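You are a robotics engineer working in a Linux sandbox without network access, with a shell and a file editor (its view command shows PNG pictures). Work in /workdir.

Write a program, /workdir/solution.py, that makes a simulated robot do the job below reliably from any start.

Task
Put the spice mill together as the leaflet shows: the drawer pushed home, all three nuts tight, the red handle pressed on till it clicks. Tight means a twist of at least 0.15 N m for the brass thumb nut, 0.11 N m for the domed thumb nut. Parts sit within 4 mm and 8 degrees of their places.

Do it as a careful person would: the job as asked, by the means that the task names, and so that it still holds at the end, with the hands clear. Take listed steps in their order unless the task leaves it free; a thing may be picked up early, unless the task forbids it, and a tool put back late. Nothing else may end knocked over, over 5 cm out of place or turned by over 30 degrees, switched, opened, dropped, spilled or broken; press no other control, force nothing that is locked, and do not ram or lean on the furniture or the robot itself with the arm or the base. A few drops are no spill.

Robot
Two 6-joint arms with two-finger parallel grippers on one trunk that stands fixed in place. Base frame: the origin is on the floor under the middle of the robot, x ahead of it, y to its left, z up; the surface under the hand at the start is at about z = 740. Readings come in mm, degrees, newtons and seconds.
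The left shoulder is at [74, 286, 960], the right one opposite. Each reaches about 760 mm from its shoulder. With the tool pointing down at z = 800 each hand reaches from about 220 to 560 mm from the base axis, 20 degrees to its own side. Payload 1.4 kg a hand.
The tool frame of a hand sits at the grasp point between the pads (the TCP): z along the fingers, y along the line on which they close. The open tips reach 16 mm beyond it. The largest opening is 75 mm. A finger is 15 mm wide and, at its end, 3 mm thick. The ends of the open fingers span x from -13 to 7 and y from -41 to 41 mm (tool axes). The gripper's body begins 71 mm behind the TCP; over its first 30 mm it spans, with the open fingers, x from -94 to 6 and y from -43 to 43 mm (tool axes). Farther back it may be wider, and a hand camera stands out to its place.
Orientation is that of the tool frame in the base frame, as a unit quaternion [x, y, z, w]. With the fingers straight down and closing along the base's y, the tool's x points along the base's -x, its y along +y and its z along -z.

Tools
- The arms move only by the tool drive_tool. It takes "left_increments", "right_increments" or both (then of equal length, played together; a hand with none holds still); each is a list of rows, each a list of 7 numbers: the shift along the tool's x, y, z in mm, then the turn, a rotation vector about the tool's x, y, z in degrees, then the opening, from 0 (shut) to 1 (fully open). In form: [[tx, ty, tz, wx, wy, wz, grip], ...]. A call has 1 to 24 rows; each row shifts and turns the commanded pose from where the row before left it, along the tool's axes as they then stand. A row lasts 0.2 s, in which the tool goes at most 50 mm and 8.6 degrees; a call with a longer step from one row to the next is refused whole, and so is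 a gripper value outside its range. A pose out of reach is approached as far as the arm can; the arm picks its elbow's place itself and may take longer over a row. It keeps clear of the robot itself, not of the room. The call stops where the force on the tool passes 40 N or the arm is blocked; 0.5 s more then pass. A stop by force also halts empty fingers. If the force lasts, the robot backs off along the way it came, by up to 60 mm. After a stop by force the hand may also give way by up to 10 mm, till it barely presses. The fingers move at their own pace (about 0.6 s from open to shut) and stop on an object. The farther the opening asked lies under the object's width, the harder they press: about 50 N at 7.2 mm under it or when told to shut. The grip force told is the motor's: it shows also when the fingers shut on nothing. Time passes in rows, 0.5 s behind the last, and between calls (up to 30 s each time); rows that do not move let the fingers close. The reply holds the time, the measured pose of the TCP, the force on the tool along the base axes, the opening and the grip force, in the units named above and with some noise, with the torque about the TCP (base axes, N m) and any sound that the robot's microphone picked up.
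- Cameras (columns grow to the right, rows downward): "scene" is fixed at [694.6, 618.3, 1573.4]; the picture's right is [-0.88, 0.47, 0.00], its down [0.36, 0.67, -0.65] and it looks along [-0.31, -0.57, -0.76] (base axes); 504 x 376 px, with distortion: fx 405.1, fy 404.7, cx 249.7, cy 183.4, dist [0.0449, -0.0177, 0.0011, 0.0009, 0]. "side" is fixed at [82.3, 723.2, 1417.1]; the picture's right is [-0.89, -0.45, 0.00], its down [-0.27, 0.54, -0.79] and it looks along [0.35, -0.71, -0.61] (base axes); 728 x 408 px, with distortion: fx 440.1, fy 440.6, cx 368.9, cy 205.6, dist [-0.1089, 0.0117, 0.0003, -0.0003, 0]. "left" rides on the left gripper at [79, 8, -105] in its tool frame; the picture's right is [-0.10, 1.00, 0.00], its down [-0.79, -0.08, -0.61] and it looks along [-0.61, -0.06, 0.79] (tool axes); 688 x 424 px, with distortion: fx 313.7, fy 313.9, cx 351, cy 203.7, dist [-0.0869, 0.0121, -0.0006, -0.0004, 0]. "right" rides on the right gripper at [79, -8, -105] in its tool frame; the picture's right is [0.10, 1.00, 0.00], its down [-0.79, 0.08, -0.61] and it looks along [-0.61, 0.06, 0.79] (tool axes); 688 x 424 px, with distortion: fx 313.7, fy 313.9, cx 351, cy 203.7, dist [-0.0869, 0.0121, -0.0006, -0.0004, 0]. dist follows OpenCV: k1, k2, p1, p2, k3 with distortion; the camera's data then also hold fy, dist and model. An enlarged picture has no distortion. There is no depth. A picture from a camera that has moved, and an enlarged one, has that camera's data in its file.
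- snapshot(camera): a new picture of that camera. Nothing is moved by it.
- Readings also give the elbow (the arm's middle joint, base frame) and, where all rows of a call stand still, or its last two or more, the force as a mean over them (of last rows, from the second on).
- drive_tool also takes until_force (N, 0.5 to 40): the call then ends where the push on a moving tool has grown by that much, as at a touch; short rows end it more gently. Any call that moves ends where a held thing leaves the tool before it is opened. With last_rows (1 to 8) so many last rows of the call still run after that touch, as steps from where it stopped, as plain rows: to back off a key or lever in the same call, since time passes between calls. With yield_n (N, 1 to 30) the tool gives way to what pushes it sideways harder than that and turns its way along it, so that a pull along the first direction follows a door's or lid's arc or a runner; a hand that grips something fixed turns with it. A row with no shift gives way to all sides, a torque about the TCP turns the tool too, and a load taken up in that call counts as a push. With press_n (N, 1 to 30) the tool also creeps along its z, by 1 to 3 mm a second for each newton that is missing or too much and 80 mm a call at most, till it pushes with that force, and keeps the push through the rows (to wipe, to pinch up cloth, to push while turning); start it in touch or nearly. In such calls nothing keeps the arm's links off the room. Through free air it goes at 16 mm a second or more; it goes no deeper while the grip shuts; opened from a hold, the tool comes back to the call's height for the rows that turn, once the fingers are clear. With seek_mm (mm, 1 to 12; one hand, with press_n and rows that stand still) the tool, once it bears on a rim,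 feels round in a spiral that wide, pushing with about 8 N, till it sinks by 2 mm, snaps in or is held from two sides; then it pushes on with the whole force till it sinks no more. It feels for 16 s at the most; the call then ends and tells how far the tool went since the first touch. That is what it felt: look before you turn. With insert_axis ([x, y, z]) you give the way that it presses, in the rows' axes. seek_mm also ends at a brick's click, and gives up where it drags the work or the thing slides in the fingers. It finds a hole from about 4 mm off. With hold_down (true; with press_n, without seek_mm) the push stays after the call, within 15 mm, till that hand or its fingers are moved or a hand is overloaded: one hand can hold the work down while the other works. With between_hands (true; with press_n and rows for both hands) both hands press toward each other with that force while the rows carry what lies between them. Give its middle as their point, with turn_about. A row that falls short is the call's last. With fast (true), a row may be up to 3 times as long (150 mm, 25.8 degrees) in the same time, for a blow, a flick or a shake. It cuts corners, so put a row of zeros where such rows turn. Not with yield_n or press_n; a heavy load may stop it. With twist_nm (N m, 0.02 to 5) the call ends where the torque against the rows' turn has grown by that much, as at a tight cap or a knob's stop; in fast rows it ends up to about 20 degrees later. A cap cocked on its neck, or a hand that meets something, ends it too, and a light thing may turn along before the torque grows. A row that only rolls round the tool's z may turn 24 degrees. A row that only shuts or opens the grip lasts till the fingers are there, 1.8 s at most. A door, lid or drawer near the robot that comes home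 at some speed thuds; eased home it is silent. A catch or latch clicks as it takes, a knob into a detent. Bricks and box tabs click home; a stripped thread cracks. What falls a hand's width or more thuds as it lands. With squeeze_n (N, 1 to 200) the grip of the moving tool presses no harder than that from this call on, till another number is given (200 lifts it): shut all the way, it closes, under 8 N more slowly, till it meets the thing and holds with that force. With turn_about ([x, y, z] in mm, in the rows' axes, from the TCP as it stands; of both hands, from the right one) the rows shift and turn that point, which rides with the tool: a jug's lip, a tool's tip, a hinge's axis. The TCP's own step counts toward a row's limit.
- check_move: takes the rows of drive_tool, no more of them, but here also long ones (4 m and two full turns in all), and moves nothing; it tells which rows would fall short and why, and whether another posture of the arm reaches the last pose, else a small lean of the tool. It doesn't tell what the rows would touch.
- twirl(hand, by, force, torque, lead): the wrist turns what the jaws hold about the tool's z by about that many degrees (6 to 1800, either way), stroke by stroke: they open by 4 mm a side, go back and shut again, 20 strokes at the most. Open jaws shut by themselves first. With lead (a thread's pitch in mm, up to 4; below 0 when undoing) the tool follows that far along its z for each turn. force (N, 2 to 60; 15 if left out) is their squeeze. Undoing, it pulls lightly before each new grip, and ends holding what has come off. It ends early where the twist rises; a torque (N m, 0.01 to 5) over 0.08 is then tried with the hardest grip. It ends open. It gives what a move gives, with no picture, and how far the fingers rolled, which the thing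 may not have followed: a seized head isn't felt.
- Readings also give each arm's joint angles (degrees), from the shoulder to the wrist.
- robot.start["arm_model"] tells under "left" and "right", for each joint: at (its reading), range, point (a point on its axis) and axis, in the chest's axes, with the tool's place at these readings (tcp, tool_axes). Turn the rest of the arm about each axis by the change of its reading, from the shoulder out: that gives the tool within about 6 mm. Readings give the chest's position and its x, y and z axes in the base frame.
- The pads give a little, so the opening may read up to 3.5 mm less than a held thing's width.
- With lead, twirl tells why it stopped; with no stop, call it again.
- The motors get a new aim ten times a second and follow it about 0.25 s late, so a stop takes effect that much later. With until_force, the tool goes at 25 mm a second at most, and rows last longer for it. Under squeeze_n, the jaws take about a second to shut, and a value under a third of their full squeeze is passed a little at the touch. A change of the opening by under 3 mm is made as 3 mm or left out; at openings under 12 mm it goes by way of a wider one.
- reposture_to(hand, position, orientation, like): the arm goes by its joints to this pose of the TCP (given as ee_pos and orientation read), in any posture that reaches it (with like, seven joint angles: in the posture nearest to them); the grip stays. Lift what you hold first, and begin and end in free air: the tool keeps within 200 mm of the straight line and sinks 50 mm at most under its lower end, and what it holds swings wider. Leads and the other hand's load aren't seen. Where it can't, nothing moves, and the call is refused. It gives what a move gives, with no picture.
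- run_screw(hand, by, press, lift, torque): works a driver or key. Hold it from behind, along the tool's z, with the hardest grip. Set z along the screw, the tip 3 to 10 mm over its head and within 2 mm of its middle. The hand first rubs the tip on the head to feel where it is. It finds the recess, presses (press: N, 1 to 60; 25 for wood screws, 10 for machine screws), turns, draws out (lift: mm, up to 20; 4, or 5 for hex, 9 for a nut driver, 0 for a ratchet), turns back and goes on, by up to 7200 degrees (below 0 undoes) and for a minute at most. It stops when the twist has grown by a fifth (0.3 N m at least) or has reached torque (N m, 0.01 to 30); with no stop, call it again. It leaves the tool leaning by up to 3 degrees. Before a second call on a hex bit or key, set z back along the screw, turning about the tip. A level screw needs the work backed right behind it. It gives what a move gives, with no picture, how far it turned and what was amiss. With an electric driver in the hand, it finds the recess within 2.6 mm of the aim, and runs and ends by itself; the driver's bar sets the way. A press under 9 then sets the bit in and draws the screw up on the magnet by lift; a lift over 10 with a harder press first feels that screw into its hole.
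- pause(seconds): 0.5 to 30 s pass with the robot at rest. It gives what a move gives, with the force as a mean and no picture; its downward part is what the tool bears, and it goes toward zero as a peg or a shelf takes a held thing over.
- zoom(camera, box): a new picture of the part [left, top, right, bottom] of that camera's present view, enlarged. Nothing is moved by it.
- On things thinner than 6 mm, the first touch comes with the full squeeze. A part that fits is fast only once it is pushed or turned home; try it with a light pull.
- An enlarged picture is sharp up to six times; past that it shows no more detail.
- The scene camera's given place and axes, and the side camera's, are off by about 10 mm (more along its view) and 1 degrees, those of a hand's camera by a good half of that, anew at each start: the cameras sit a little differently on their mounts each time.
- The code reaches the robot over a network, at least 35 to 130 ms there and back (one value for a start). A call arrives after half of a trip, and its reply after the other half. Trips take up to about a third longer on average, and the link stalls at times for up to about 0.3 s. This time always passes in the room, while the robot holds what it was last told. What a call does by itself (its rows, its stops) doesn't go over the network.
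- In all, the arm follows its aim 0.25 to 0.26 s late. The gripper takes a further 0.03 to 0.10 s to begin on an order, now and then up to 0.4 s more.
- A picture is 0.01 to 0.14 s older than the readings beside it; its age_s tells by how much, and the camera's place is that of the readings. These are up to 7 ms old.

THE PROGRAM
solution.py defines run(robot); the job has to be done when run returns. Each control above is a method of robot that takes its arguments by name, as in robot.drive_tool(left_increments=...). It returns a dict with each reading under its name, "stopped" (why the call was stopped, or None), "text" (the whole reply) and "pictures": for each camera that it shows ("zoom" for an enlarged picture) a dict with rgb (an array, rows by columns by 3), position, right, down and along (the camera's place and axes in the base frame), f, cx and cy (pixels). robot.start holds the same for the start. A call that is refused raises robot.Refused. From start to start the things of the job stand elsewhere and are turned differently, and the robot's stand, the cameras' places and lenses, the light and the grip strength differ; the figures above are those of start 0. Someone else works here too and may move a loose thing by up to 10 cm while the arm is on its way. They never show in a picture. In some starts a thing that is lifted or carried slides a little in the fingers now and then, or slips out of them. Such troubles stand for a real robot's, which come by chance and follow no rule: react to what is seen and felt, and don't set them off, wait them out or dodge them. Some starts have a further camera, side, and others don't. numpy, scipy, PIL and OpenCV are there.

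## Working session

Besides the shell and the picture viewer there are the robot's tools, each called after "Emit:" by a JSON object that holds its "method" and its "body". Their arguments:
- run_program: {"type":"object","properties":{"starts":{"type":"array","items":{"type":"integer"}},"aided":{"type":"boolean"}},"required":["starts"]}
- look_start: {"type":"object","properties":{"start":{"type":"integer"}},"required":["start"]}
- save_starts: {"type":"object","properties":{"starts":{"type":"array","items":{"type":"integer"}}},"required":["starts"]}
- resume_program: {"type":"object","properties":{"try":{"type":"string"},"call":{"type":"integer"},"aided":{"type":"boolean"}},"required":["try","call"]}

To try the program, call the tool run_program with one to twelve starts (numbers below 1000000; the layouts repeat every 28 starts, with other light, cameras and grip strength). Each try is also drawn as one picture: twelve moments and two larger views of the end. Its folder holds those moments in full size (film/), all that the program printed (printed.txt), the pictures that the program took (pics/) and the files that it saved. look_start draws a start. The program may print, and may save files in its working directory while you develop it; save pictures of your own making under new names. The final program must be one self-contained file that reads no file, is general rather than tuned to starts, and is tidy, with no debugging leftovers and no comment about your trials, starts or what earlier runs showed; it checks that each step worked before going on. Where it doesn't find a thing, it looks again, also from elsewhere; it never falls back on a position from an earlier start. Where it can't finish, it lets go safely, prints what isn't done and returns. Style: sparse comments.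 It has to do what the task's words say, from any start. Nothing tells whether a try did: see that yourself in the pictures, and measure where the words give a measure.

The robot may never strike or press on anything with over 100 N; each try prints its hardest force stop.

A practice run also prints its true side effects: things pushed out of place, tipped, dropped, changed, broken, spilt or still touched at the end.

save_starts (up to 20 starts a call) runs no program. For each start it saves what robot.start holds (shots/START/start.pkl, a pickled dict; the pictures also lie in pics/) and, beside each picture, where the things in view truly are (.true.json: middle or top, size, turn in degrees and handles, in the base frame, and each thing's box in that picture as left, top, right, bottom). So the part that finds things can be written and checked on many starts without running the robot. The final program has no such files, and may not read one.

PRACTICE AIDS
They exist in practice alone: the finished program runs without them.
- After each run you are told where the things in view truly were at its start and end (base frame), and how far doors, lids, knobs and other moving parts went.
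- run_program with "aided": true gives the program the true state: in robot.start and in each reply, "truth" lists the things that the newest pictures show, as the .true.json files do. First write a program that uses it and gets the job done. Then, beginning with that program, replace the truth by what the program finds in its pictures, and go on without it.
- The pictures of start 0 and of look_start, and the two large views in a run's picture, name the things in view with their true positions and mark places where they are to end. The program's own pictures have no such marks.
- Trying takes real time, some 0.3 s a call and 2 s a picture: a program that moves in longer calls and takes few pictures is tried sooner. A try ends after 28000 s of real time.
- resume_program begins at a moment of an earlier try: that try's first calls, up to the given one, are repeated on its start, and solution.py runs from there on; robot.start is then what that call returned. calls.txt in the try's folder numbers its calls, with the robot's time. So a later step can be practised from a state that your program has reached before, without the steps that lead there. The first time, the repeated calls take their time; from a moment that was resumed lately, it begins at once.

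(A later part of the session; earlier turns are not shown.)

Emit:
{"method": "run_program", "body": {"starts": [56,59,60,61,62,63,64,65,66,67,68,69], "aided": true}}

```text
start 56: the program ran to its end; ended at 1410 s after 722 calls; force stops 0; side effects: none; picture: runs/033_start56/film.png
truly, at the start (base frame, mm): wooden mill body middle [534.0, -60.0, 790.0], turned -90.0 degrees; mill drawer middle [483.0, -446.0, 771.0], turned -4.0 degrees; ring burr middle [319.0, 209.0, 759.0], turned 174.0 degrees; burr spindle middle [589.0, 130.0, 814.0], turned -90.0 degrees; iron hopper middle [471.0, 352.0, 775.0], turned 81.0 degrees; washer middle [379.0, 215.0, 759.0], turned -90.0 degrees; washer middle [379.0, 275.0, 759.0], turned -90.0 degrees; white spacer middle [306.0, -415.0, 746.0], turned -67.0 degrees; brass setting wheel middle [459.0, -250.0, 754.0], turned 72.0 degrees; iron crank middle [514.0, -307.0, 771.0], turned -90.0 degrees; brass thumb nut middle [317.0, -149.0, 750.0], turned 134.0 degrees; brass thumb nut middle [459.0, 41.0, 750.0], turned 18.0 degrees; domed thumb nut middle [441.0, -570.0, 751.0], turned -61.0 degrees; red crank handle middle [494.0, -174.0, 753.0], turned -166.0 degrees; green parts board middle [489.0, -355.0, 749.0], turned -90.0 degrees; cream parts board middle [489.0, 235.0, 760.0], turned -90.0 degrees
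truly, at the end (base frame, mm): wooden mill body middle [376.0, -72.0, 790.0], turned -92.0 degrees; mill drawer middle [349.0, -72.0, 773.0], turned -92.0 degrees; ring burr middle [375.0, -73.0, 814.0], turned -129.0 degrees; burr spindle middle [376.0, -73.0, 855.0], turned 178.0 degrees; iron hopper middle [376.0, -73.0, 841.0], turned -47.0 degrees; washer middle [323.0, -17.0, 821.0], turned -62.0 degrees; washer middle [427.0, -129.0, 821.0], turned -152.0 degrees; white spacer middle [376.0, -74.0, 872.0], turned 43.0 degrees; brass setting wheel middle [376.0, -74.0, 883.0], turned 89.0 degrees; iron crank middle [375.0, -117.0, 896.0], turned -91.0 degrees; brass thumb nut middle [427.0, -128.0, 833.0], turned 99.0 degrees; brass thumb nut middle [323.0, -17.0, 833.0], turned -130.0 degrees; domed thumb nut middle [377.0, -75.0, 915.0], turned 138.0 degrees; red crank handle middle [375.0, -164.0, 902.0], turned 159.0 degrees; green parts board middle [489.0, -355.0, 749.0], turned -90.0 degrees; cream parts board middle [489.0, 235.0, 760.0], turned -90.0 degrees
The mill is put together.

start 59: the program ran to its end; ended at 1614 s after 845 calls; force stops 0; side effects: none; picture: runs/033_start59/film.png
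truly, at the start (base frame, mm): wooden mill body middle [484.0, -110.0, 790.0], turned -90.0 degrees; mill drawer middle [320.0, -307.0, 771.0], turned 171.0 degrees; ring burr middle [416.0, 18.0, 759.0], turned -74.0 degrees; burr spindle middle [539.0, 80.0, 814.0], turned -90.0 degrees; iron hopper middle [574.0, 237.0, 775.0], turned 35.0 degrees; washer middle [329.0, 165.0, 759.0], turned -90.0 degrees; washer middle [329.0, 225.0, 759.0], turned -90.0 degrees; white spacer middle [333.0, -150.0, 746.0], turned -54.0 degrees; brass setting wheel middle [440.0, -618.0, 744.0], turned -27.0 degrees; iron crank middle [466.0, -341.0, 771.0], turned -91.0 degrees; brass thumb nut middle [341.0, -43.0, 750.0], turned 28.0 degrees; brass thumb nut middle [410.0, 143.0, 760.0], turned 104.0 degrees; domed thumb nut middle [559.0, -377.0, 761.0], turned -23.0 degrees; red crank handle middle [516.0, -401.0, 763.0], turned 92.0 degrees; green parts board middle [440.0, -388.0, 749.0], turned -91.0 degrees; cream parts board middle [439.0, 185.0, 760.0], turned -90.0 degrees
truly, at the end (base frame, mm): wooden mill body middle [347.0, -73.0, 790.0], turned -91.0 degrees; mill drawer middle [320.0, -74.0, 773.0], turned -91.0 degrees; ring burr middle [346.0, -74.0, 814.0], turned -35.0 degrees; burr spindle middle [347.0, -73.0, 854.0], turned 179.0 degrees; iron hopper middle [347.0, -73.0, 841.0], turned -45.0 degrees; washer middle [292.0, -20.0, 821.0], turned -60.0 degrees; washer middle [400.0, -128.0, 821.0], turned -151.0 degrees; white spacer middle [347.0, -73.0, 872.0], turned -106.0 degrees; brass setting wheel middle [346.0, -74.0, 883.0], turned 54.0 degrees; iron crank middle [346.0, -116.0, 896.0], turned -91.0 degrees; brass thumb nut middle [400.0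, -128.0, 833.0], turned -9.0 degrees; brass thumb nut middle [293.0, -19.0, 833.0], turned 41.0 degrees; domed thumb nut middle [347.0, -74.0, 915.0], turned -22.0 degrees; red crank handle middle [346.0, -162.0, 904.0], turned 100.0 degrees; green parts board middle [440.0, -388.0, 749.0], turned -91.0 degrees; cream parts board middle [439.0, 185.0, 760.0], turned -90.0 degrees
Trouble: the right hand was stopped in row 6 (right hand): the held thing left the tool; the commanded pose is now the measured one
Trouble: the first brass nut is not where it was
Trouble: the handle does not go down
Trouble: the right hand was stopped in row 10 (right hand): the held thing left the tool; the commanded pose is now the measured one
The mill is put together.

start 60: the program ran to its end; ended at 2076 s after 1075 calls; force stops 0; side effects: none; picture: runs/033_start60/film.png
truly, at the start (base frame, mm): wooden mill body middle [440.0, -21.0, 790.0], turned -106.0 degrees; mill drawer middle [308.0, -341.0, 771.0], turned 80.0 degrees; ring burr middle [299.0, -21.0, 754.0], turned 39.0 degrees; burr spindle middle [485.0, 180.0, 814.0], turned -92.0 degrees; iron hopper middle [428.0, 392.0, 775.0], turned -76.0 degrees; washer middle [278.0, 271.0, 759.0], turned -92.0 degrees; washer middle [279.0, 331.0, 759.0], turned -92.0 degrees; white spacer middle [298.0, -241.0, 756.0], turned -147.0 degrees; brass setting wheel middle [346.0, -471.0, 749.0], turned -96.0 degrees; iron crank middle [414.0, -257.0, 771.0], turned -90.0 degrees; brass thumb nut middle [227.0, -16.0, 750.0], turned 104.0 degrees; brass thumb nut middle [326.0, 287.0, 760.0], turned -102.0 degrees; domed thumb nut middle [458.0, -185.0, 761.0], turned 152.0 degrees; red crank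 handle middle [315.0, -103.0, 753.0], turned 106.0 degrees; cream parts board middle [388.0, 288.0, 760.0], turned -92.0 degrees; green parts board middle [389.0, -305.0, 749.0], turned -90.0 degrees
truly, at the end (base frame, mm): wooden mill body middle [358.0, -53.0, 790.0], turned -93.0 degrees; mill drawer middle [330.0, -51.0, 773.0], turned -93.0 degrees; ring burr middle [357.0, -53.0, 814.0], turned 6.0 degrees; burr spindle middle [357.0, -54.0, 854.0], turned 177.0 degrees; iron hopper middle [357.0, -54.0, 841.0], turned 132.0 degrees; washer middle [407.0, -111.0, 821.0], turned -78.0 degrees; washer middle [306.0, 3.0, 821.0], turned -123.0 degrees; white spacer middle [357.0, -54.0, 872.0], turned -156.0 degrees; brass setting wheel middle [357.0, -55.0, 883.0], turned -76.0 degrees; iron crank middle [355.0, -98.0, 896.0], turned -92.0 degrees; brass thumb nut middle [306.0, 4.0, 833.0], turned 94.0 degrees; brass thumb nut middle [408.0, -110.0, 833.0], turned -102.0 degrees; domed thumb nut middle [357.0, -56.0, 915.0], turned 136.0 degrees; red crank handle middle [354.0, -144.0, 903.0], turned 90.0 degrees; green parts board middle [389.0, -305.0, 749.0], turned -90.0 degrees; cream parts board middle [388.0, 288.0, 760.0], turned -92.0 degrees
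Trouble: the drawer jams
Trouble: the drawer jams
Trouble: the drawer jams
Trouble: the drawer jams
Trouble: the drawer slipped out of the fingers
Trouble: the right hand was stopped in row 6 (right hand): the held thing left the tool; the commanded pose is now the measured one
The mill is put together.

start 61: the program ran to its end; ended at 2063 s after 1148 calls; force stops 0; side effects: none; picture: runs/033_start61/film.png
truly, at the start (base frame, mm): wooden mill body middle [508.0, -93.0, 790.0], turned -94.0 degrees; mill drawer middle [326.0, -369.0, 771.0], turned 15.0 degrees; ring burr middle [260.0, -17.0, 754.0], turned -46.0 degrees; burr spindle middle [542.0, 92.0, 814.0], turned -91.0 degrees; iron hopper middle [591.0, 211.0, 775.0], turned 169.0 degrees; washer middle [333.0, 180.0, 759.0], turned -91.0 degrees; washer middle [334.0, 240.0, 759.0], turned -91.0 degrees; white spacer middle [382.0, -152.0, 746.0], turned -126.0 degrees; brass setting wheel middle [352.0, -201.0, 744.0], turned 98.0 degrees; iron crank middle [464.0, -357.0, 771.0], turned -90.0 degrees; brass thumb nut middle [278.0, 185.0, 750.0], turned -41.0 degrees; brass thumb nut middle [490.0, 334.0, 760.0], turned 26.0 degrees; domed thumb nut middle [504.0, -496.0, 762.0], turned 133.0 degrees; red crank handle middle [456.0, -273.0, 763.0], turned -50.0 degrees; green parts board middle [439.0, -405.0, 749.0], turned -90.0 degrees; cream parts board middle [444.0, 198.0, 760.0], turned -91.0 degrees
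truly, at the end (base frame, mm): wooden mill body middle [359.0, -55.0, 790.0], turned -93.0 degrees; mill drawer middle [332.0, -53.0, 773.0], turned -93.0 degrees; ring burr middle [358.0, -54.0, 814.0], turned -37.0 degrees; burr spindle middle [358.0, -55.0, 854.0], turned -155.0 degrees; iron hopper middle [358.0, -55.0, 841.0], turned 132.0 degrees; washer middle [307.0, 2.0, 821.0], turned -63.0 degrees; washer middle [408.0, -111.0, 821.0], turned -138.0 degrees; white spacer middle [358.0, -55.0, 872.0], turned -154.0 degrees; brass setting wheel middle [358.0, -56.0, 883.0], turned 62.0 degrees; iron crank middle [354.0, -98.0, 896.0], turned -95.0 degrees; brass thumb nut middle [308.0, 3.0, 833.0], turned -14.0 degrees; brass thumb nut middle [409.0, -112.0, 833.0], turned -23.0 degrees; domed thumb nut middle [358.0, -56.0, 915.0], turned 143.0 degrees; red crank handle middle [350.0, -144.0, 905.0], turned 120.0 degrees; green parts board middle [439.0, -405.0, 749.0], turned -90.0 degrees; cream parts board middle [444.0, 198.0, 760.0], turned -91.0 degrees
Trouble: the handle is not on its seat
Trouble: the handle is nowhere to be seen
Trouble: the handle is nowhere to be seen
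Trouble: the handle is nowhere to be seen
Trouble: the handle is nowhere to be seen
Trouble: the handle is nowhere to be seen
Trouble: the handle is nowhere to be seen
Not done: press the handle on; turn the crank to its place; check the drawer and clear the hands

start 62: the program ran to its end; ended at 1990 s after 978 calls; force stops 0; side effects: none; picture: runs/033_start62/film.png
truly, at the start (base frame, mm): wooden mill body middle [452.0, -216.0, 790.0], turned -62.0 degrees; mill drawer middle [370.0, -646.0, 771.0], turned 8.0 degrees; ring burr middle [265.0, 78.0, 754.0], turned -158.0 degrees; burr spindle middle [539.0, -20.0, 814.0], turned -90.0 degrees; iron hopper middle [555.0, 115.0, 775.0], turned -61.0 degrees; washer middle [329.0, 65.0, 759.0], turned -90.0 degrees; washer middle [329.0, 125.0, 759.0], turned -90.0 degrees; white spacer middle [543.0, -536.0, 756.0], turned 54.0 degrees; brass setting wheel middle [272.0, -594.0, 744.0], turned 156.0 degrees; iron crank middle [464.0, -457.0, 771.0], turned -90.0 degrees; brass thumb nut middle [437.0, 47.0, 760.0], turned 25.0 degrees; brass thumb nut middle [277.0, 159.0, 750.0], turned 13.0 degrees; domed thumb nut middle [305.0, -266.0, 751.0], turned 32.0 degrees; red crank handle middle [366.0, -428.0, 763.0], turned -86.0 degrees; cream parts board middle [439.0, 85.0, 760.0], turned -90.0 degrees; green parts board middle [439.0, -505.0, 749.0], turned -90.0 degrees
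truly, at the end (base frame, mm): wooden mill body middle [293.0, -107.0, 790.0], turned -95.0 degrees; mill drawer middle [265.0, -104.0, 773.0], turned -95.0 degrees; ring burr middle [292.0, -106.0, 814.0], turned 179.0 degrees; burr spindle middle [292.0, -107.0, 854.0], turned -156.0 degrees; iron hopper middle [292.0, -107.0, 841.0], turned -50.0 degrees; washer middle [340.0, -164.0, 821.0], turned -124.0 degrees; washer middle [242.0, -48.0, 821.0], turned -65.0 degrees; white spacer middle [292.0, -107.0, 872.0], turned 100.0 degrees; brass setting wheel middle [292.0, -108.0, 883.0], turned 172.0 degrees; iron crank middle [296.0, -150.0, 897.0], turned -84.0 degrees; brass thumb nut middle [341.0, -165.0, 833.0], turned -47.0 degrees; brass thumb nut middle [242.0, -48.0, 833.0], turned 14.0 degrees; domed thumb nut middle [292.0, -108.0, 915.0], turned 44.0 degrees; red crank handle middle [324.0, -485.0, 763.0], turned 0.0 degrees; green parts board middle [439.0, -505.0, 749.0], turned -90.0 degrees
Trouble: the right hand fell short
Trouble: the right hand fell short
Trouble: the right hand fell short
Trouble: the right hand fell short
Trouble: the right hand fell short
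Trouble: the mill is not where it was
Trouble: the mill is not where it was
Not done: press the handle on; turn the crank to its place; check the drawer and clear the hands

start 63: the program ran to its end; ended at 2162 s after 1070 calls; force stops 0; side effects: none; picture: runs/033_start63/film.png
truly, at the start (base frame, mm): wooden mill body middle [596.0, -133.0, 790.0], turned -91.0 degrees; mill drawer middle [449.0, -529.0, 771.0], turned -46.0 degrees; ring burr middle [510.0, 309.0, 764.0], turned -25.0 degrees; burr spindle middle [642.0, 73.0, 814.0], turned -90.0 degrees; iron hopper middle [677.0, 255.0, 775.0], turned -74.0 degrees; washer middle [432.0, 160.0, 759.0], turned -90.0 degrees; washer middle [432.0, 220.0, 759.0], turned -90.0 degrees; white spacer middle [610.0, -416.0, 756.0], turned 80.0 degrees; brass setting wheel middle [456.0, -405.0, 754.0], turned -121.0 degrees; iron crank middle [555.0, -349.0, 771.0], turned -94.0 degrees; brass thumb nut middle [659.0, -8.0, 750.0], turned -49.0 degrees; brass thumb nut middle [427.0, -166.0, 750.0], turned -5.0 degrees; domed thumb nut middle [482.0, -97.0, 751.0], turned 103.0 degrees; red crank handle middle [505.0, -253.0, 763.0], turned 71.0 degrees; cream parts board middle [542.0, 179.0, 760.0], turned -90.0 degrees; green parts board middle [527.0, -395.0, 749.0], turned -94.0 degrees
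truly, at the end (base frame, mm): wooden mill body middle [432.0, -34.0, 790.0], turned -91.0 degrees; mill drawer middle [404.0, -34.0, 773.0], turned -91.0 degrees; ring burr middle [431.0, -34.0, 814.0], turned -94.0 degrees; burr spindle middle [432.0, -34.0, 854.0], turned 142.0 degrees; iron hopper middle [431.0, -34.0, 841.0], turned -46.0 degrees; washer middle [485.0, -89.0, 821.0], turned -74.0 degrees; washer middle [378.0, 21.0, 821.0], turned -151.0 degrees; white spacer middle [431.0, -33.0, 872.0], turned 111.0 degrees; brass setting wheel middle [431.0, -34.0, 883.0], turned -122.0 degrees; iron crank middle [413.0, -72.0, 897.0], turned -116.0 degrees; brass thumb nut middle [484.0, -89.0, 833.0], turned -52.0 degrees; brass thumb nut middle [378.0, 21.0, 833.0], turned -14.0 degrees; domed thumb nut middle [432.0, -34.0, 915.0], turned 26.0 degrees; red crank handle middle [488.0, -462.0, 763.0], turned 45.0 degrees; green parts board middle [527.0, -395.0, 749.0], turned -94.0 degrees
Trouble: the right hand fell short
Trouble: the mill is not where it was
Trouble: the right hand fell short
Trouble: the mill is not where it was
Trouble: the mill is not where it was
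Trouble: the handle does not go down
Trouble: the handle does not go down
Not done: press the handle on; turn the crank to its place; check the drawer and clear the hands

start 64: the program ran to its end; ended at 1555 s after 804 calls; force stops 0; side effects: none; picture: runs/033_start64/film.png
truly, at the start (base frame, mm): wooden mill body middle [423.0, -34.0, 790.0], turned -89.0 degrees; mill drawer middle [251.0, -484.0, 771.0], turned 89.0 degrees; ring burr middle [388.0, 98.0, 764.0], turned -104.0 degrees; burr spindle middle [496.0, 137.0, 814.0], turned -89.0 degrees; iron hopper middle [408.0, 364.0, 775.0], turned 168.0 degrees; washer middle [285.0, 219.0, 759.0], turned -89.0 degrees; washer middle [284.0, 279.0, 759.0], turned -89.0 degrees; white spacer middle [294.0, -165.0, 746.0], turned 98.0 degrees; brass setting wheel middle [213.0, -167.0, 744.0], turned 144.0 degrees; iron crank middle [414.0, -307.0, 771.0], turned -90.0 degrees; brass thumb nut middle [258.0, -77.0, 750.0], turned 84.0 degrees; brass thumb nut middle [534.0, 206.0, 760.0], turned 146.0 degrees; domed thumb nut middle [475.0, -247.0, 761.0], turned -28.0 degrees; red crank handle middle [428.0, -188.0, 753.0], turned 171.0 degrees; cream parts board middle [395.0, 241.0, 760.0], turned -89.0 degrees; green parts board middle [389.0, -355.0, 749.0], turned -90.0 degrees
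truly, at the end (base frame, mm): wooden mill body middle [368.0, -61.0, 790.0], turned -95.0 degrees; mill drawer middle [341.0, -59.0, 773.0], turned -95.0 degrees; ring burr middle [367.0, -61.0, 814.0], turned -124.0 degrees; burr spindle middle [366.0, -61.0, 854.0], turned 175.0 degrees; iron hopper middle [367.0, -61.0, 841.0], turned 129.0 degrees; washer middle [415.0, -120.0, 821.0], turned -140.0 degrees; washer middle [317.0, -2.0, 821.0], turned -5.0 degrees; white spacer middle [367.0, -61.0, 872.0], turned 45.0 degrees; brass setting wheel middle [367.0, -62.0, 883.0], turned -65.0 degrees; iron crank middle [363.0, -105.0, 896.0], turned -94.0 degrees; brass thumb nut middle [318.0, -2.0, 833.0], turned 72.0 degrees; brass thumb nut middle [415.0, -120.0, 833.0], turned 92.0 degrees; domed thumb nut middle [366.0, -63.0, 915.0], turned -58.0 degrees; red crank handle middle [360.0, -151.0, 903.0], turned 143.0 degrees; green parts board middle [389.0, -355.0, 749.0], turned -90.0 degrees; cream parts board middle [395.0, 241.0, 760.0], turned -89.0 degrees
The mill is put together.

start 65: the program ran to its end; ended at 1500 s after 753 calls; force stops 0; side effects: none; picture: runs/033_start65/film.png
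truly, at the start (base frame, mm): wooden mill body middle [524.0, -67.0, 790.0], turned -90.0 degrees; mill drawer middle [433.0, -460.0, 771.0], turned 85.0 degrees; ring burr middle [320.0, 149.0, 759.0], turned -84.0 degrees; burr spindle middle [589.0, 130.0, 814.0], turned -90.0 degrees; iron hopper middle [635.0, 274.0, 775.0], turned -128.0 degrees; washer middle [379.0, 215.0, 759.0], turned -90.0 degrees; washer middle [379.0, 275.0, 759.0], turned -90.0 degrees; white spacer middle [521.0, -215.0, 756.0], turned 131.0 degrees; brass setting wheel middle [632.0, -448.0, 754.0], turned 100.0 degrees; iron crank middle [514.0, -307.0, 771.0], turned -90.0 degrees; brass thumb nut middle [493.0, 189.0, 760.0], turned -120.0 degrees; brass thumb nut middle [365.0, 11.0, 750.0], turned -50.0 degrees; domed thumb nut middle [306.0, -313.0, 751.0], turned 129.0 degrees; red crank handle middle [622.0, -335.0, 763.0], turned 31.0 degrees; green parts board middle [489.0, -355.0, 749.0], turned -90.0 degrees; cream parts board middle [489.0, 235.0, 760.0], turned -90.0 degrees
truly, at the end (base frame, mm): wooden mill body middle [373.0, -92.0, 790.0], turned -90.0 degrees; mill drawer middle [346.0, -92.0, 773.0], turned -90.0 degrees; ring burr middle [372.0, -92.0, 814.0], turned -68.0 degrees; burr spindle middle [372.0, -93.0, 854.0], turned -179.0 degrees; iron hopper middle [372.0, -92.0, 841.0], turned 135.0 degrees; washer middle [318.0, -39.0, 821.0], turned -60.0 degrees; washer middle [426.0, -146.0, 821.0], turned -165.0 degrees; white spacer middle [372.0, -92.0, 872.0], turned 66.0 degrees; brass setting wheel middle [372.0, -93.0, 883.0], turned 136.0 degrees; iron crank middle [372.0, -136.0, 896.0], turned -89.0 degrees; brass thumb nut middle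 [426.0, -146.0, 833.0], turned 174.0 degrees; brass thumb nut middle [318.0, -38.0, 833.0], turned -70.0 degrees; domed thumb nut middle [372.0, -94.0, 915.0], turned 178.0 degrees; red crank handle middle [373.0, -182.0, 903.0], turned -148.0 degrees; green parts board middle [489.0, -355.0, 749.0], turned -90.0 degrees; cream parts board middle [489.0, 235.0, 760.0], turned -90.0 degrees
The mill is put together.

start 66: the program ran to its end; ended at 1497 s after 758 calls; force stops 0; side effects: none; picture: runs/033_start66/film.png
truly, at the start (base frame, mm): wooden mill body middle [538.0, -240.0, 790.0], turned -83.0 degrees; mill drawer middle [397.0, -622.0, 771.0], turned -21.0 degrees; ring burr middle [434.0, 215.0, 764.0], turned -2.0 degrees; burr spindle middle [589.0, -20.0, 814.0], turned -90.0 degrees; iron hopper middle [534.0, 120.0, 775.0], turned 0.0 degrees; washer middle [379.0, 65.0, 759.0], turned -90.0 degrees; washer middle [379.0, 125.0, 759.0], turned -90.0 degrees; white spacer middle [648.0, -443.0, 746.0], turned -76.0 degrees; brass setting wheel middle [434.0, -422.0, 754.0], turned -90.0 degrees; iron crank middle [492.0, -453.0, 771.0], turned -87.0 degrees; brass thumb nut middle [310.0, -172.0, 750.0], turned -19.0 degrees; brass thumb nut middle [421.0, -148.0, 750.0], turned -133.0 degrees; domed thumb nut middle [371.0, -368.0, 761.0], turned -87.0 degrees; red crank handle middle [556.0, -625.0, 763.0], turned -8.0 degrees; cream parts board middle [489.0, 85.0, 760.0], turned -90.0 degrees; green parts board middle [470.0, -502.0, 749.0], turned -87.0 degrees
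truly, at the end (base frame, mm): wooden mill body middle [372.0, -151.0, 790.0], turned -91.0 degrees; mill drawer middle [345.0, -151.0, 773.0], turned -91.0 degrees; ring burr middle [371.0, -151.0, 814.0], turned -65.0 degrees; burr spindle middle [371.0, -151.0, 854.0], turned -151.0 degrees; iron hopper middle [370.0, -150.0, 841.0], turned -47.0 degrees; washer middle [423.0, -206.0, 821.0], turned -91.0 degrees; washer middle [318.0, -96.0, 821.0], turned -136.0 degrees; white spacer middle [371.0, -151.0, 872.0], turned -70.0 degrees; brass setting wheel middle [371.0, -151.0, 883.0], turned -55.0 degrees; iron crank middle [370.0, -194.0, 896.0], turned -90.0 degrees; brass thumb nut middle [318.0, -96.0, 833.0], turned -60.0 degrees; brass thumb nut middle [424.0, -206.0, 833.0], turned -159.0 degrees; domed thumb nut middle [370.0, -151.0, 915.0], turned -96.0 degrees; red crank handle middle [370.0, -240.0, 904.0], turned -135.0 degrees; green parts board middle [470.0, -502.0, 749.0], turned -87.0 degrees
The mill is put together.

start 67: the program ran to its end; ended at 1581 s after 823 calls; force stops 0; side effects: none; picture: runs/033_start67/film.png
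truly, at the start (base frame, mm): wooden mill body middle [524.0, -196.0, 790.0], turned -96.0 degrees; mill drawer middle [450.0, -618.0, 771.0], turned 101.0 degrees; ring burr middle [394.0, -264.0, 754.0], turned -28.0 degrees; burr spindle middle [589.0, -15.0, 814.0], turned -91.0 degrees; iron hopper middle [523.0, 144.0, 775.0], turned 5.0 degrees; washer middle [380.0, 73.0, 759.0], turned -91.0 degrees; washer middle [381.0, 133.0, 759.0], turned -91.0 degrees; white spacer middle [550.0, -640.0, 756.0], turned -91.0 degrees; brass setting wheel middle [581.0, -431.0, 754.0], turned -33.0 degrees; iron crank middle [514.0, -457.0, 771.0], turned -90.0 degrees; brass thumb nut middle [486.0, -325.0, 750.0], turned 29.0 degrees; brass thumb nut middle [511.0, -87.0, 750.0], turned 7.0 degrees; domed thumb nut middle [303.0, -229.0, 751.0], turned 83.0 degrees; red crank handle middle [582.0, -546.0, 763.0], turned 117.0 degrees; cream parts board middle [491.0, 92.0, 760.0], turned -91.0 degrees; green parts board middle [489.0, -505.0, 749.0], turned -90.0 degrees
truly, at the end (base frame, mm): wooden mill body middle [381.0, -144.0, 790.0], turned -94.0 degrees; mill drawer middle [354.0, -142.0, 773.0], turned -94.0 degrees; ring burr middle [380.0, -144.0, 814.0], turned -13.0 degrees; burr spindle middle [380.0, -145.0, 854.0], turned 176.0 degrees; iron hopper middle [380.0, -145.0, 841.0], turned -50.0 degrees; washer middle [330.0, -86.0, 821.0], turned -64.0 degrees; washer middle [429.0, -202.0, 821.0], turned -110.0 degrees; white spacer middle [380.0, -145.0, 872.0], turned -6.0 degrees; brass setting wheel middle [380.0, -146.0, 883.0], turned 1.0 degrees; iron crank middle [377.0, -189.0, 896.0], turned -94.0 degrees; brass thumb nut middle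 [330.0, -86.0, 833.0], turned 52.0 degrees; brass thumb nut middle [429.0, -202.0, 833.0], turned -73.0 degrees; domed thumb nut middle [380.0, -146.0, 915.0], turned -16.0 degrees; red crank handle middle [374.0, -235.0, 903.0], turned 121.0 degrees; green parts board middle [489.0, -505.0, 749.0], turned -90.0 degrees
Trouble: the drawer jams
Trouble: the right hand was stopped in row 5 (right hand): the held thing left the tool; the commanded pose is now the measured one
The mill is put together.

start 68: the program ran to its end; ended at 1447 s after 738 calls; force stops 0; side effects: none; picture: runs/033_start68/film.png
truly, at the start (base frame, mm): wooden mill body middle [487.0, -19.0, 790.0], turned -83.0 degrees; mill drawer middle [322.0, -434.0, 771.0], turned 27.0 degrees; ring burr middle [430.0, 211.0, 764.0], turned -100.0 degrees; burr spindle middle [539.0, 180.0, 814.0], turned -90.0 degrees; iron hopper middle [576.0, 317.0, 775.0], turned -84.0 degrees; washer middle [329.0, 265.0, 759.0], turned -90.0 degrees; washer middle [329.0, 325.0, 759.0], turned -90.0 degrees; white spacer middle [316.0, 42.0, 746.0], turned 130.0 degrees; brass setting wheel middle [557.0, -261.0, 754.0], turned -71.0 degrees; iron crank middle [446.0, -254.0, 771.0], turned -91.0 degrees; brass thumb nut middle [335.0, -6.0, 750.0], turned -88.0 degrees; brass thumb nut middle [272.0, 243.0, 750.0], turned -114.0 degrees; domed thumb nut middle [349.0, -271.0, 761.0], turned -13.0 degrees; red crank handle middle [464.0, -556.0, 753.0], turned -82.0 degrees; cream parts board middle [439.0, 285.0, 760.0], turned -90.0 degrees; green parts board middle [420.0, -301.0, 749.0], turned -91.0 degrees
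truly, at the end (base frame, mm): wooden mill body middle [363.0, -67.0, 790.0], turned -92.0 degrees; mill drawer middle [336.0, -67.0, 773.0], turned -92.0 degrees; ring burr middle [362.0, -67.0, 814.0], turned -132.0 degrees; burr spindle middle [362.0, -67.0, 854.0], turned 177.0 degrees; iron hopper middle [362.0, -67.0, 841.0], turned -46.0 degrees; washer middle [309.0, -12.0, 821.0], turned -61.0 degrees; washer middle [414.0, -123.0, 821.0], turned -152.0 degrees; white spacer middle [362.0, -67.0, 872.0], turned 96.0 degrees; brass setting wheel middle [361.0, -68.0, 883.0], turned -36.0 degrees; iron crank middle [360.0, -111.0, 896.0], turned -92.0 degrees; brass thumb nut middle [415.0, -122.0, 833.0], turned -151.0 degrees; brass thumb nut middle [310.0, -11.0, 833.0], turned -92.0 degrees; domed thumb nut middle [361.0, -69.0, 915.0], turned -41.0 degrees; red crank handle middle [358.0, -157.0, 903.0], turned -72.0 degrees; green parts board middle [420.0, -301.0, 749.0], turned -91.0 degrees; cream parts board middle [439.0, 285.0, 760.0], turned -90.0 degrees
The mill is put together.

start 69: the program ran to its end; ended at 1214 s after 619 calls; force stops 0; side effects: none; picture: runs/033_start69/film.png
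truly, at the start (base frame, mm): wooden mill body middle [552.0, -146.0, 790.0], turned -101.0 degrees; mill drawer middle [413.0, -411.0, 771.0], turned -22.0 degrees; ring burr middle [557.0, 261.0, 764.0], turned -125.0 degrees; burr spindle middle [589.0, 30.0, 814.0], turned -90.0 degrees; iron hopper middle [534.0, 170.0, 775.0], turned 0.0 degrees; washer middle [379.0, 115.0, 759.0], turned -90.0 degrees; washer middle [379.0, 175.0, 759.0], turned -90.0 degrees; white spacer middle [636.0, -383.0, 756.0], turned 152.0 degrees; brass setting wheel middle [346.0, -96.0, 744.0], turned 17.0 degrees; iron crank middle [511.0, -408.0, 771.0], turned -91.0 degrees; brass thumb nut middle [572.0, 78.0, 760.0], turned 10.0 degrees; brass thumb nut middle [408.0, -45.0, 750.0], turned 163.0 degrees; domed thumb nut middle [405.0, -241.0, 751.0], turned -33.0 degrees; red crank handle middle [587.0, -266.0, 753.0], turned 106.0 degrees; green parts board middle [486.0, -455.0, 749.0], turned -91.0 degrees; cream parts board middle [489.0, 135.0, 760.0], turned -90.0 degrees
truly, at the end (base frame, mm): wooden mill body middle [351.0, -104.0, 790.0], turned -90.0 degrees; mill drawer middle [324.0, -105.0, 773.0], turned -90.0 degrees; ring burr middle [350.0, -104.0, 814.0], turned -139.0 degrees; burr spindle middle [350.0, -105.0, 854.0], turned -120.0 degrees; iron hopper middle [349.0, -105.0, 841.0], turned -45.0 degrees; washer middle [403.0, -159.0, 822.0], turned -28.0 degrees; washer middle [296.0, -51.0, 821.0], turned -121.0 degrees; white spacer middle [636.0, -383.0, 756.0], turned 152.0 degrees; brass setting wheel middle [371.0, -565.0, 754.0], turned -73.0 degrees; iron crank middle [511.0, -408.0, 771.0], turned -91.0 degrees; brass thumb nut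 middle [296.0, -50.0, 833.0], turned -39.0 degrees; brass thumb nut middle [316.0, 51.0, 750.0], turned -103.0 degrees; domed thumb nut middle [405.0, -241.0, 751.0], turned -33.0 degrees; red crank handle middle [587.0, -266.0, 753.0], turned 106.0 degrees; green parts board middle [486.0, -455.0, 749.0], turned -91.0 degrees
Trouble: the right hand was stopped in row 5 (right hand): the held thing left the tool; the commanded pose is now the measured one
Trouble: the drawer is not where it was
Trouble: the first washer does not go down
Trouble: the second washer does not go down
Trouble: the second brass nut is not where it was
Trouble: no grip can move the second brass nut
Trouble: no grip can move the second brass nut
Trouble: no grip can move the second brass nut
Trouble: no grip can move the second brass nut
Trouble: no grip can move the second brass nut
Trouble: no grip can move the second brass nut
Not done: put the second brass nut on; tighten the second brass nut; put the spacer on; put the wheel on; put the crank on; put the domed nut on; run the domed nut down; tighten the domed nut; press the handle on; turn the crank to its place; check the drawer and clear the hands
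```

```bash
cd /workdir; cat > sum.sh <<'E'
#!/bin/sh
for d in runs/$1_start*; do echo "## $d $(grep '=====' $d/out.txt | tail -1 | cut -c1-60) | $(tail -1 $d/printed.txt | cut -c1-60)"; grep -E 'TROUBLE|Error|thud|crack' $d/out.txt | sed 's/TROUBLE Trouble//; s/; the commanded.*one//; s/:[0-9]*//g; s/ < attempt//' | cut -c1-150 | head -${2:-8}; done
E
chmod +x sum.sh; ./sum.sh 033
```

```text
## runs/033_start56 [717 1397s] ===== step 20 check the drawer and clear the han | The mill is put together.
## runs/033_start59 [840 1602s] ===== step 20 check the drawer and clear the han | The mill is put together.
[83 160s] ('the right hand was stopped in row 6 (right hand) the held thing left the tool') drive < line < pick < fetch < make_room < slide_drawer
[282 513s] ('the first brass nut is not where it was') inspect < pick < fetch < stack
[756 1461s] ('the handle does not go down') stack < fit_handle
[778 1502s] >> drive_tool heard thud | stopped in row 10 (right hand) the held thing left the tool
[778 1502s] ('the right hand was stopped in row 10 (right hand) the held thing left the tool') drive < swing < travel < stack < fit_handle
## runs/033_start60 [1070 2063s] ===== step 20 check the drawer and clear the ha | The mill is put together.
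[148 301s] ('the drawer jams') slide_drawer < fit_drawer
[214 430s] ('the drawer jams') slide_drawer < fit_drawer
[277 551s] ('the drawer jams') slide_drawer < fit_drawer
[339 669s] ('the drawer jams') slide_drawer < fit_drawer
[377 740s] ('the drawer slipped out of the fingers') keep < line_up < slide_drawer < fit_drawer
[817 1578s] ('the right hand was stopped in row 6 (right hand) the held thing left the tool') drive < line < pick < fetch < stack
## runs/033_start61 [708 1352s] ===== step 18 press the handle on | Not done: press the handle on; turn the crank to its place; 
[742 1413s] ('the handle is not on its seat') stack < fit_handle
[869 1621s] ('the handle is nowhere to be seen') find < stack < fit_handle
[924 1708s] ('the handle is nowhere to be seen') find < stack < fit_handle
[979 1795s] ('the handle is nowhere to be seen') find < stack < fit_handle
[1034 1880s] ('the handle is nowhere to be seen') find < stack < fit_handle
[1089 1968s] ('the handle is nowhere to be seen') find < stack < fit_handle
[1144 2056s] ('the handle is nowhere to be seen') find < stack < fit_handle
## runs/033_start62 [659 1342s] ===== step 18 press the handle on | Not done: press the handle on; turn the crank to its place; 
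[704 1443s] ('the right hand fell short') drive < line < approach < stack < fit_handle
[748 1534s] ('the right hand fell short') drive < line < approach < stack < fit_handle
[781 1600s] ('the right hand fell short') drive < line < approach < stack < fit_handle
[835 1707s] ('the right hand fell short') drive < sway < settle < approach < stack < fit_handle
[875 1789s] ('the right hand fell short') drive < line < approach < stack < fit_handle
[889 1812s] ('the mill is not where it was') sight_mill < sight_crank < view_crank < handle_seat < fit_handle
[957 1948s] ('the mill is not where it was') sight_mill < line_up < approach < stack < fit_handle
## runs/033_start63 [702 1405s] ===== step 18 press the handle on | Not done: press the handle on; turn the crank to its place; 
[750 1510s] ('the right hand fell short') drive < line < approach < stack < fit_handle
[764 1532s] ('the mill is not where it was') sight_mill < sight_crank < view_crank < handle_seat < fit_handle
[817 1649s] ('the right hand fell short') drive < line < approach < stack < fit_handle
[831 1672s] ('the mill is not where it was') sight_mill < sight_crank < view_crank < handle_seat < fit_handle
[901 1817s] ('the mill is not where it was') sight_mill < line_up < approach < stack < fit_handle
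[986 1999s] ('the handle does not go down') stack < fit_handle
[1059 2143s] ('the handle does not go down') stack < fit_handle
## runs/033_start64 [799 1543s] ===== step 20 check the drawer and clear the han | The mill is put together.
## runs/033_start65 [748 1488s] ===== step 20 check the drawer and clear the han | The mill is put together.
## runs/033_start66 [753 1485s] ===== step 20 check the drawer and clear the han | The mill is put together.
## runs/033_start67 [808 1546s] ===== step 20 check the drawer and clear the han | The mill is put together.
[139 270s] ('the drawer jams') slide_drawer < fit_drawer
[597 1129s] ('the right hand was stopped in row 5 (right hand) the held thing left the tool') drive < line < pick < fetch < stack
## runs/033_start68 [733 1434s] ===== step 20 check the drawer and clear the han | The mill is put together.
## runs/033_start69 [571 1120s] ===== step 10 put the second brass nut on | Not done: put the second brass nut on; tighten the second br
[71 143s] >> drive_tool heard thud | stopped in row 5 (right hand) the held thing left the tool
[71 143s] ('the right hand was stopped in row 5 (right hand) the held thing left the tool') drive < swing < travel < put_down < fetch < make_room
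[108 234s] ('the drawer is not where it was') inspect < pick < fetch < slide_drawer < fit_drawer
[315 639s] ('the first washer does not go down') stack
[409 817s] ('the second washer does not go down') stack
[575 1140s] ('the second brass nut is not where it was') inspect < pick < fetch < stack
[604 1188s] ('no grip can move the second brass nut') route < fetch < stack
[607 1194s] ('no grip can move the second brass nut') route < fetch < stack
```

```bash
cd /workdir; ls; wc -l src/*.py; cat sum.sh; ./sum.sh 033
```

```text
__pycache__
dev
dm.py
mk.sh
mont.py
pics
runs
shots
show.sh
solution.py
src
start0
sum.sh
tt.py
   437 src/a_core.py
   113 src/b_calib.py
   173 src/c_fit.py
   168 src/d_shapes.py
   230 src/e_bench.py
   261 src/f_find.py
   194 src/f_sight.py
   157 src/g_handle.py
   515 src/h_job.py
  2248 total
#!/bin/sh
for d in runs/$1_start*; do echo "## $d $(grep '=====' $d/out.txt | tail -1 | cut -c1-60) | $(tail -1 $d/printed.txt | cut -c1-60)"; grep -E 'TROUBLE|Error|thud|crack' $d/out.txt | sed 's/TROUBLE Trouble//; s/; the commanded.*one//; s/:[0-9]*//g; s/ < attempt//' | cut -c1-150 | head -${2:-8}; done
## runs/033_start56 [717 1397s] ===== step 20 check the drawer and clear the han | The mill is put together.
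## runs/033_start59 [840 1602s] ===== step 20 check the drawer and clear the han | The mill is put together.
[83 160s] ('the right hand was stopped in row 6 (right hand) the held thing left the tool') drive < line < pick < fetch < make_room < slide_drawer
[282 513s] ('the first brass nut is not where it was') inspect < pick < fetch < stack
[756 1461s] ('the handle does not go down') stack < fit_handle
[778 1502s] >> drive_tool heard thud | stopped in row 10 (right hand) the held thing left the tool
[778 1502s] ('the right hand was stopped in row 10 (right hand) the held thing left the tool') drive < swing < travel < stack < fit_handle
## runs/033_start60 [1070 2063s] ===== step 20 check the drawer and clear the ha | The mill is put together.
[148 301s] ('the drawer jams') slide_drawer < fit_drawer
[214 430s] ('the drawer jams') slide_drawer < fit_drawer
[277 551s] ('the drawer jams') slide_drawer < fit_drawer
[339 669s] ('the drawer jams') slide_drawer < fit_drawer
[377 740s] ('the drawer slipped out of the fingers') keep < line_up < slide_drawer < fit_drawer
[817 1578s] ('the right hand was stopped in row 6 (right hand) the held thing left the tool') drive < line < pick < fetch < stack
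## runs/033_start61 [708 1352s] ===== step 18 press the handle on | Not done: press the handle on; turn the crank to its place; 
[742 1413s] ('the handle is not on its seat') stack < fit_handle
[869 1621s] ('the handle is nowhere to be seen') find < stack < fit_handle
[924 1708s] ('the handle is nowhere to be seen') find < stack < fit_handle
[979 1795s] ('the handle is nowhere to be seen') find < stack < fit_handle
[1034 1880s] ('the handle is nowhere to be seen') find < stack < fit_handle
[1089 1968s] ('the handle is nowhere to be seen') find < stack < fit_handle
[1144 2056s] ('the handle is nowhere to be seen') find < stack < fit_handle
## runs/033_start62 [659 1342s] ===== step 18 press the handle on | Not done: press the handle on; turn the crank to its place; 
[704 1443s] ('the right hand fell short') drive < line < approach < stack < fit_handle
[748 1534s] ('the right hand fell short') drive < line < approach < stack < fit_handle
[781 1600s] ('the right hand fell short') drive < line < approach < stack < fit_handle
[835 1707s] ('the right hand fell short') drive < sway < settle < approach < stack < fit_handle
[875 1789s] ('the right hand fell short') drive < line < approach < stack < fit_handle
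[889 1812s] ('the mill is not where it was') sight_mill < sight_crank < view_crank < handle_seat < fit_handle
[957 1948s] ('the mill is not where it was') sight_mill < line_up < approach < stack < fit_handle
## runs/033_start63 [702 1405s] ===== step 18 press the handle on | Not done: press the handle on; turn the crank to its place; 
[750 1510s] ('the right hand fell short') drive < line < approach < stack < fit_handle
[764 1532s] ('the mill is not where it was') sight_mill < sight_crank < view_crank < handle_seat < fit_handle
[817 1649s] ('the right hand fell short') drive < line < approach < stack < fit_handle
[831 1672s] ('the mill is not where it was') sight_mill < sight_crank < view_crank < handle_seat < fit_handle
[901 1817s] ('the mill is not where it was') sight_mill < line_up < approach < stack < fit_handle
[986 1999s] ('the handle does not go down') stack < fit_handle
[1059 2143s] ('the handle does not go down') stack < fit_handle
## runs/033_start64 [799 1543s] ===== step 20 check the drawer and clear the han | The mill is put together.
## runs/033_start65 [748 1488s] ===== step 20 check the drawer and clear the han | The mill is put together.
## runs/033_start66 [753 1485s] ===== step 20 check the drawer and clear the han | The mill is put together.
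## runs/033_start67 [808 1546s] ===== step 20 check the drawer and clear the han | The mill is put together.
[139 270s] ('the drawer jams') slide_drawer < fit_drawer
[597 1129s] ('the right hand was stopped in row 5 (right hand) the held thing left the tool') drive < line < pick < fetch < stack
## runs/033_start68 [733 1434s] ===== step 20 check the drawer and clear the han | The mill is put together.
## runs/033_start69 [571 1120s] ===== step 10 put the second brass nut on | Not done: put the second brass nut on; tighten the second br
[71 143s] >> drive_tool heard thud | stopped in row 5 (right hand) the held thing left the tool
[71 143s] ('the right hand was stopped in row 5 (right hand) the held thing left the tool') drive < swing < travel < put_down < fetch < make_room
[108 234s] ('the drawer is not where it was') inspect < pick < fetch < slide_drawer < fit_drawer
[315 639s] ('the first washer does not go down') stack
[409 817s] ('the second washer does not go down') stack
[575 1140s] ('the second brass nut is not where it was') inspect < pick < fetch < stack
[604 1188s] ('no grip can move the second brass nut') route < fetch < stack
[607 1194s] ('no grip can move the second brass nut') route < fetch < stack
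```

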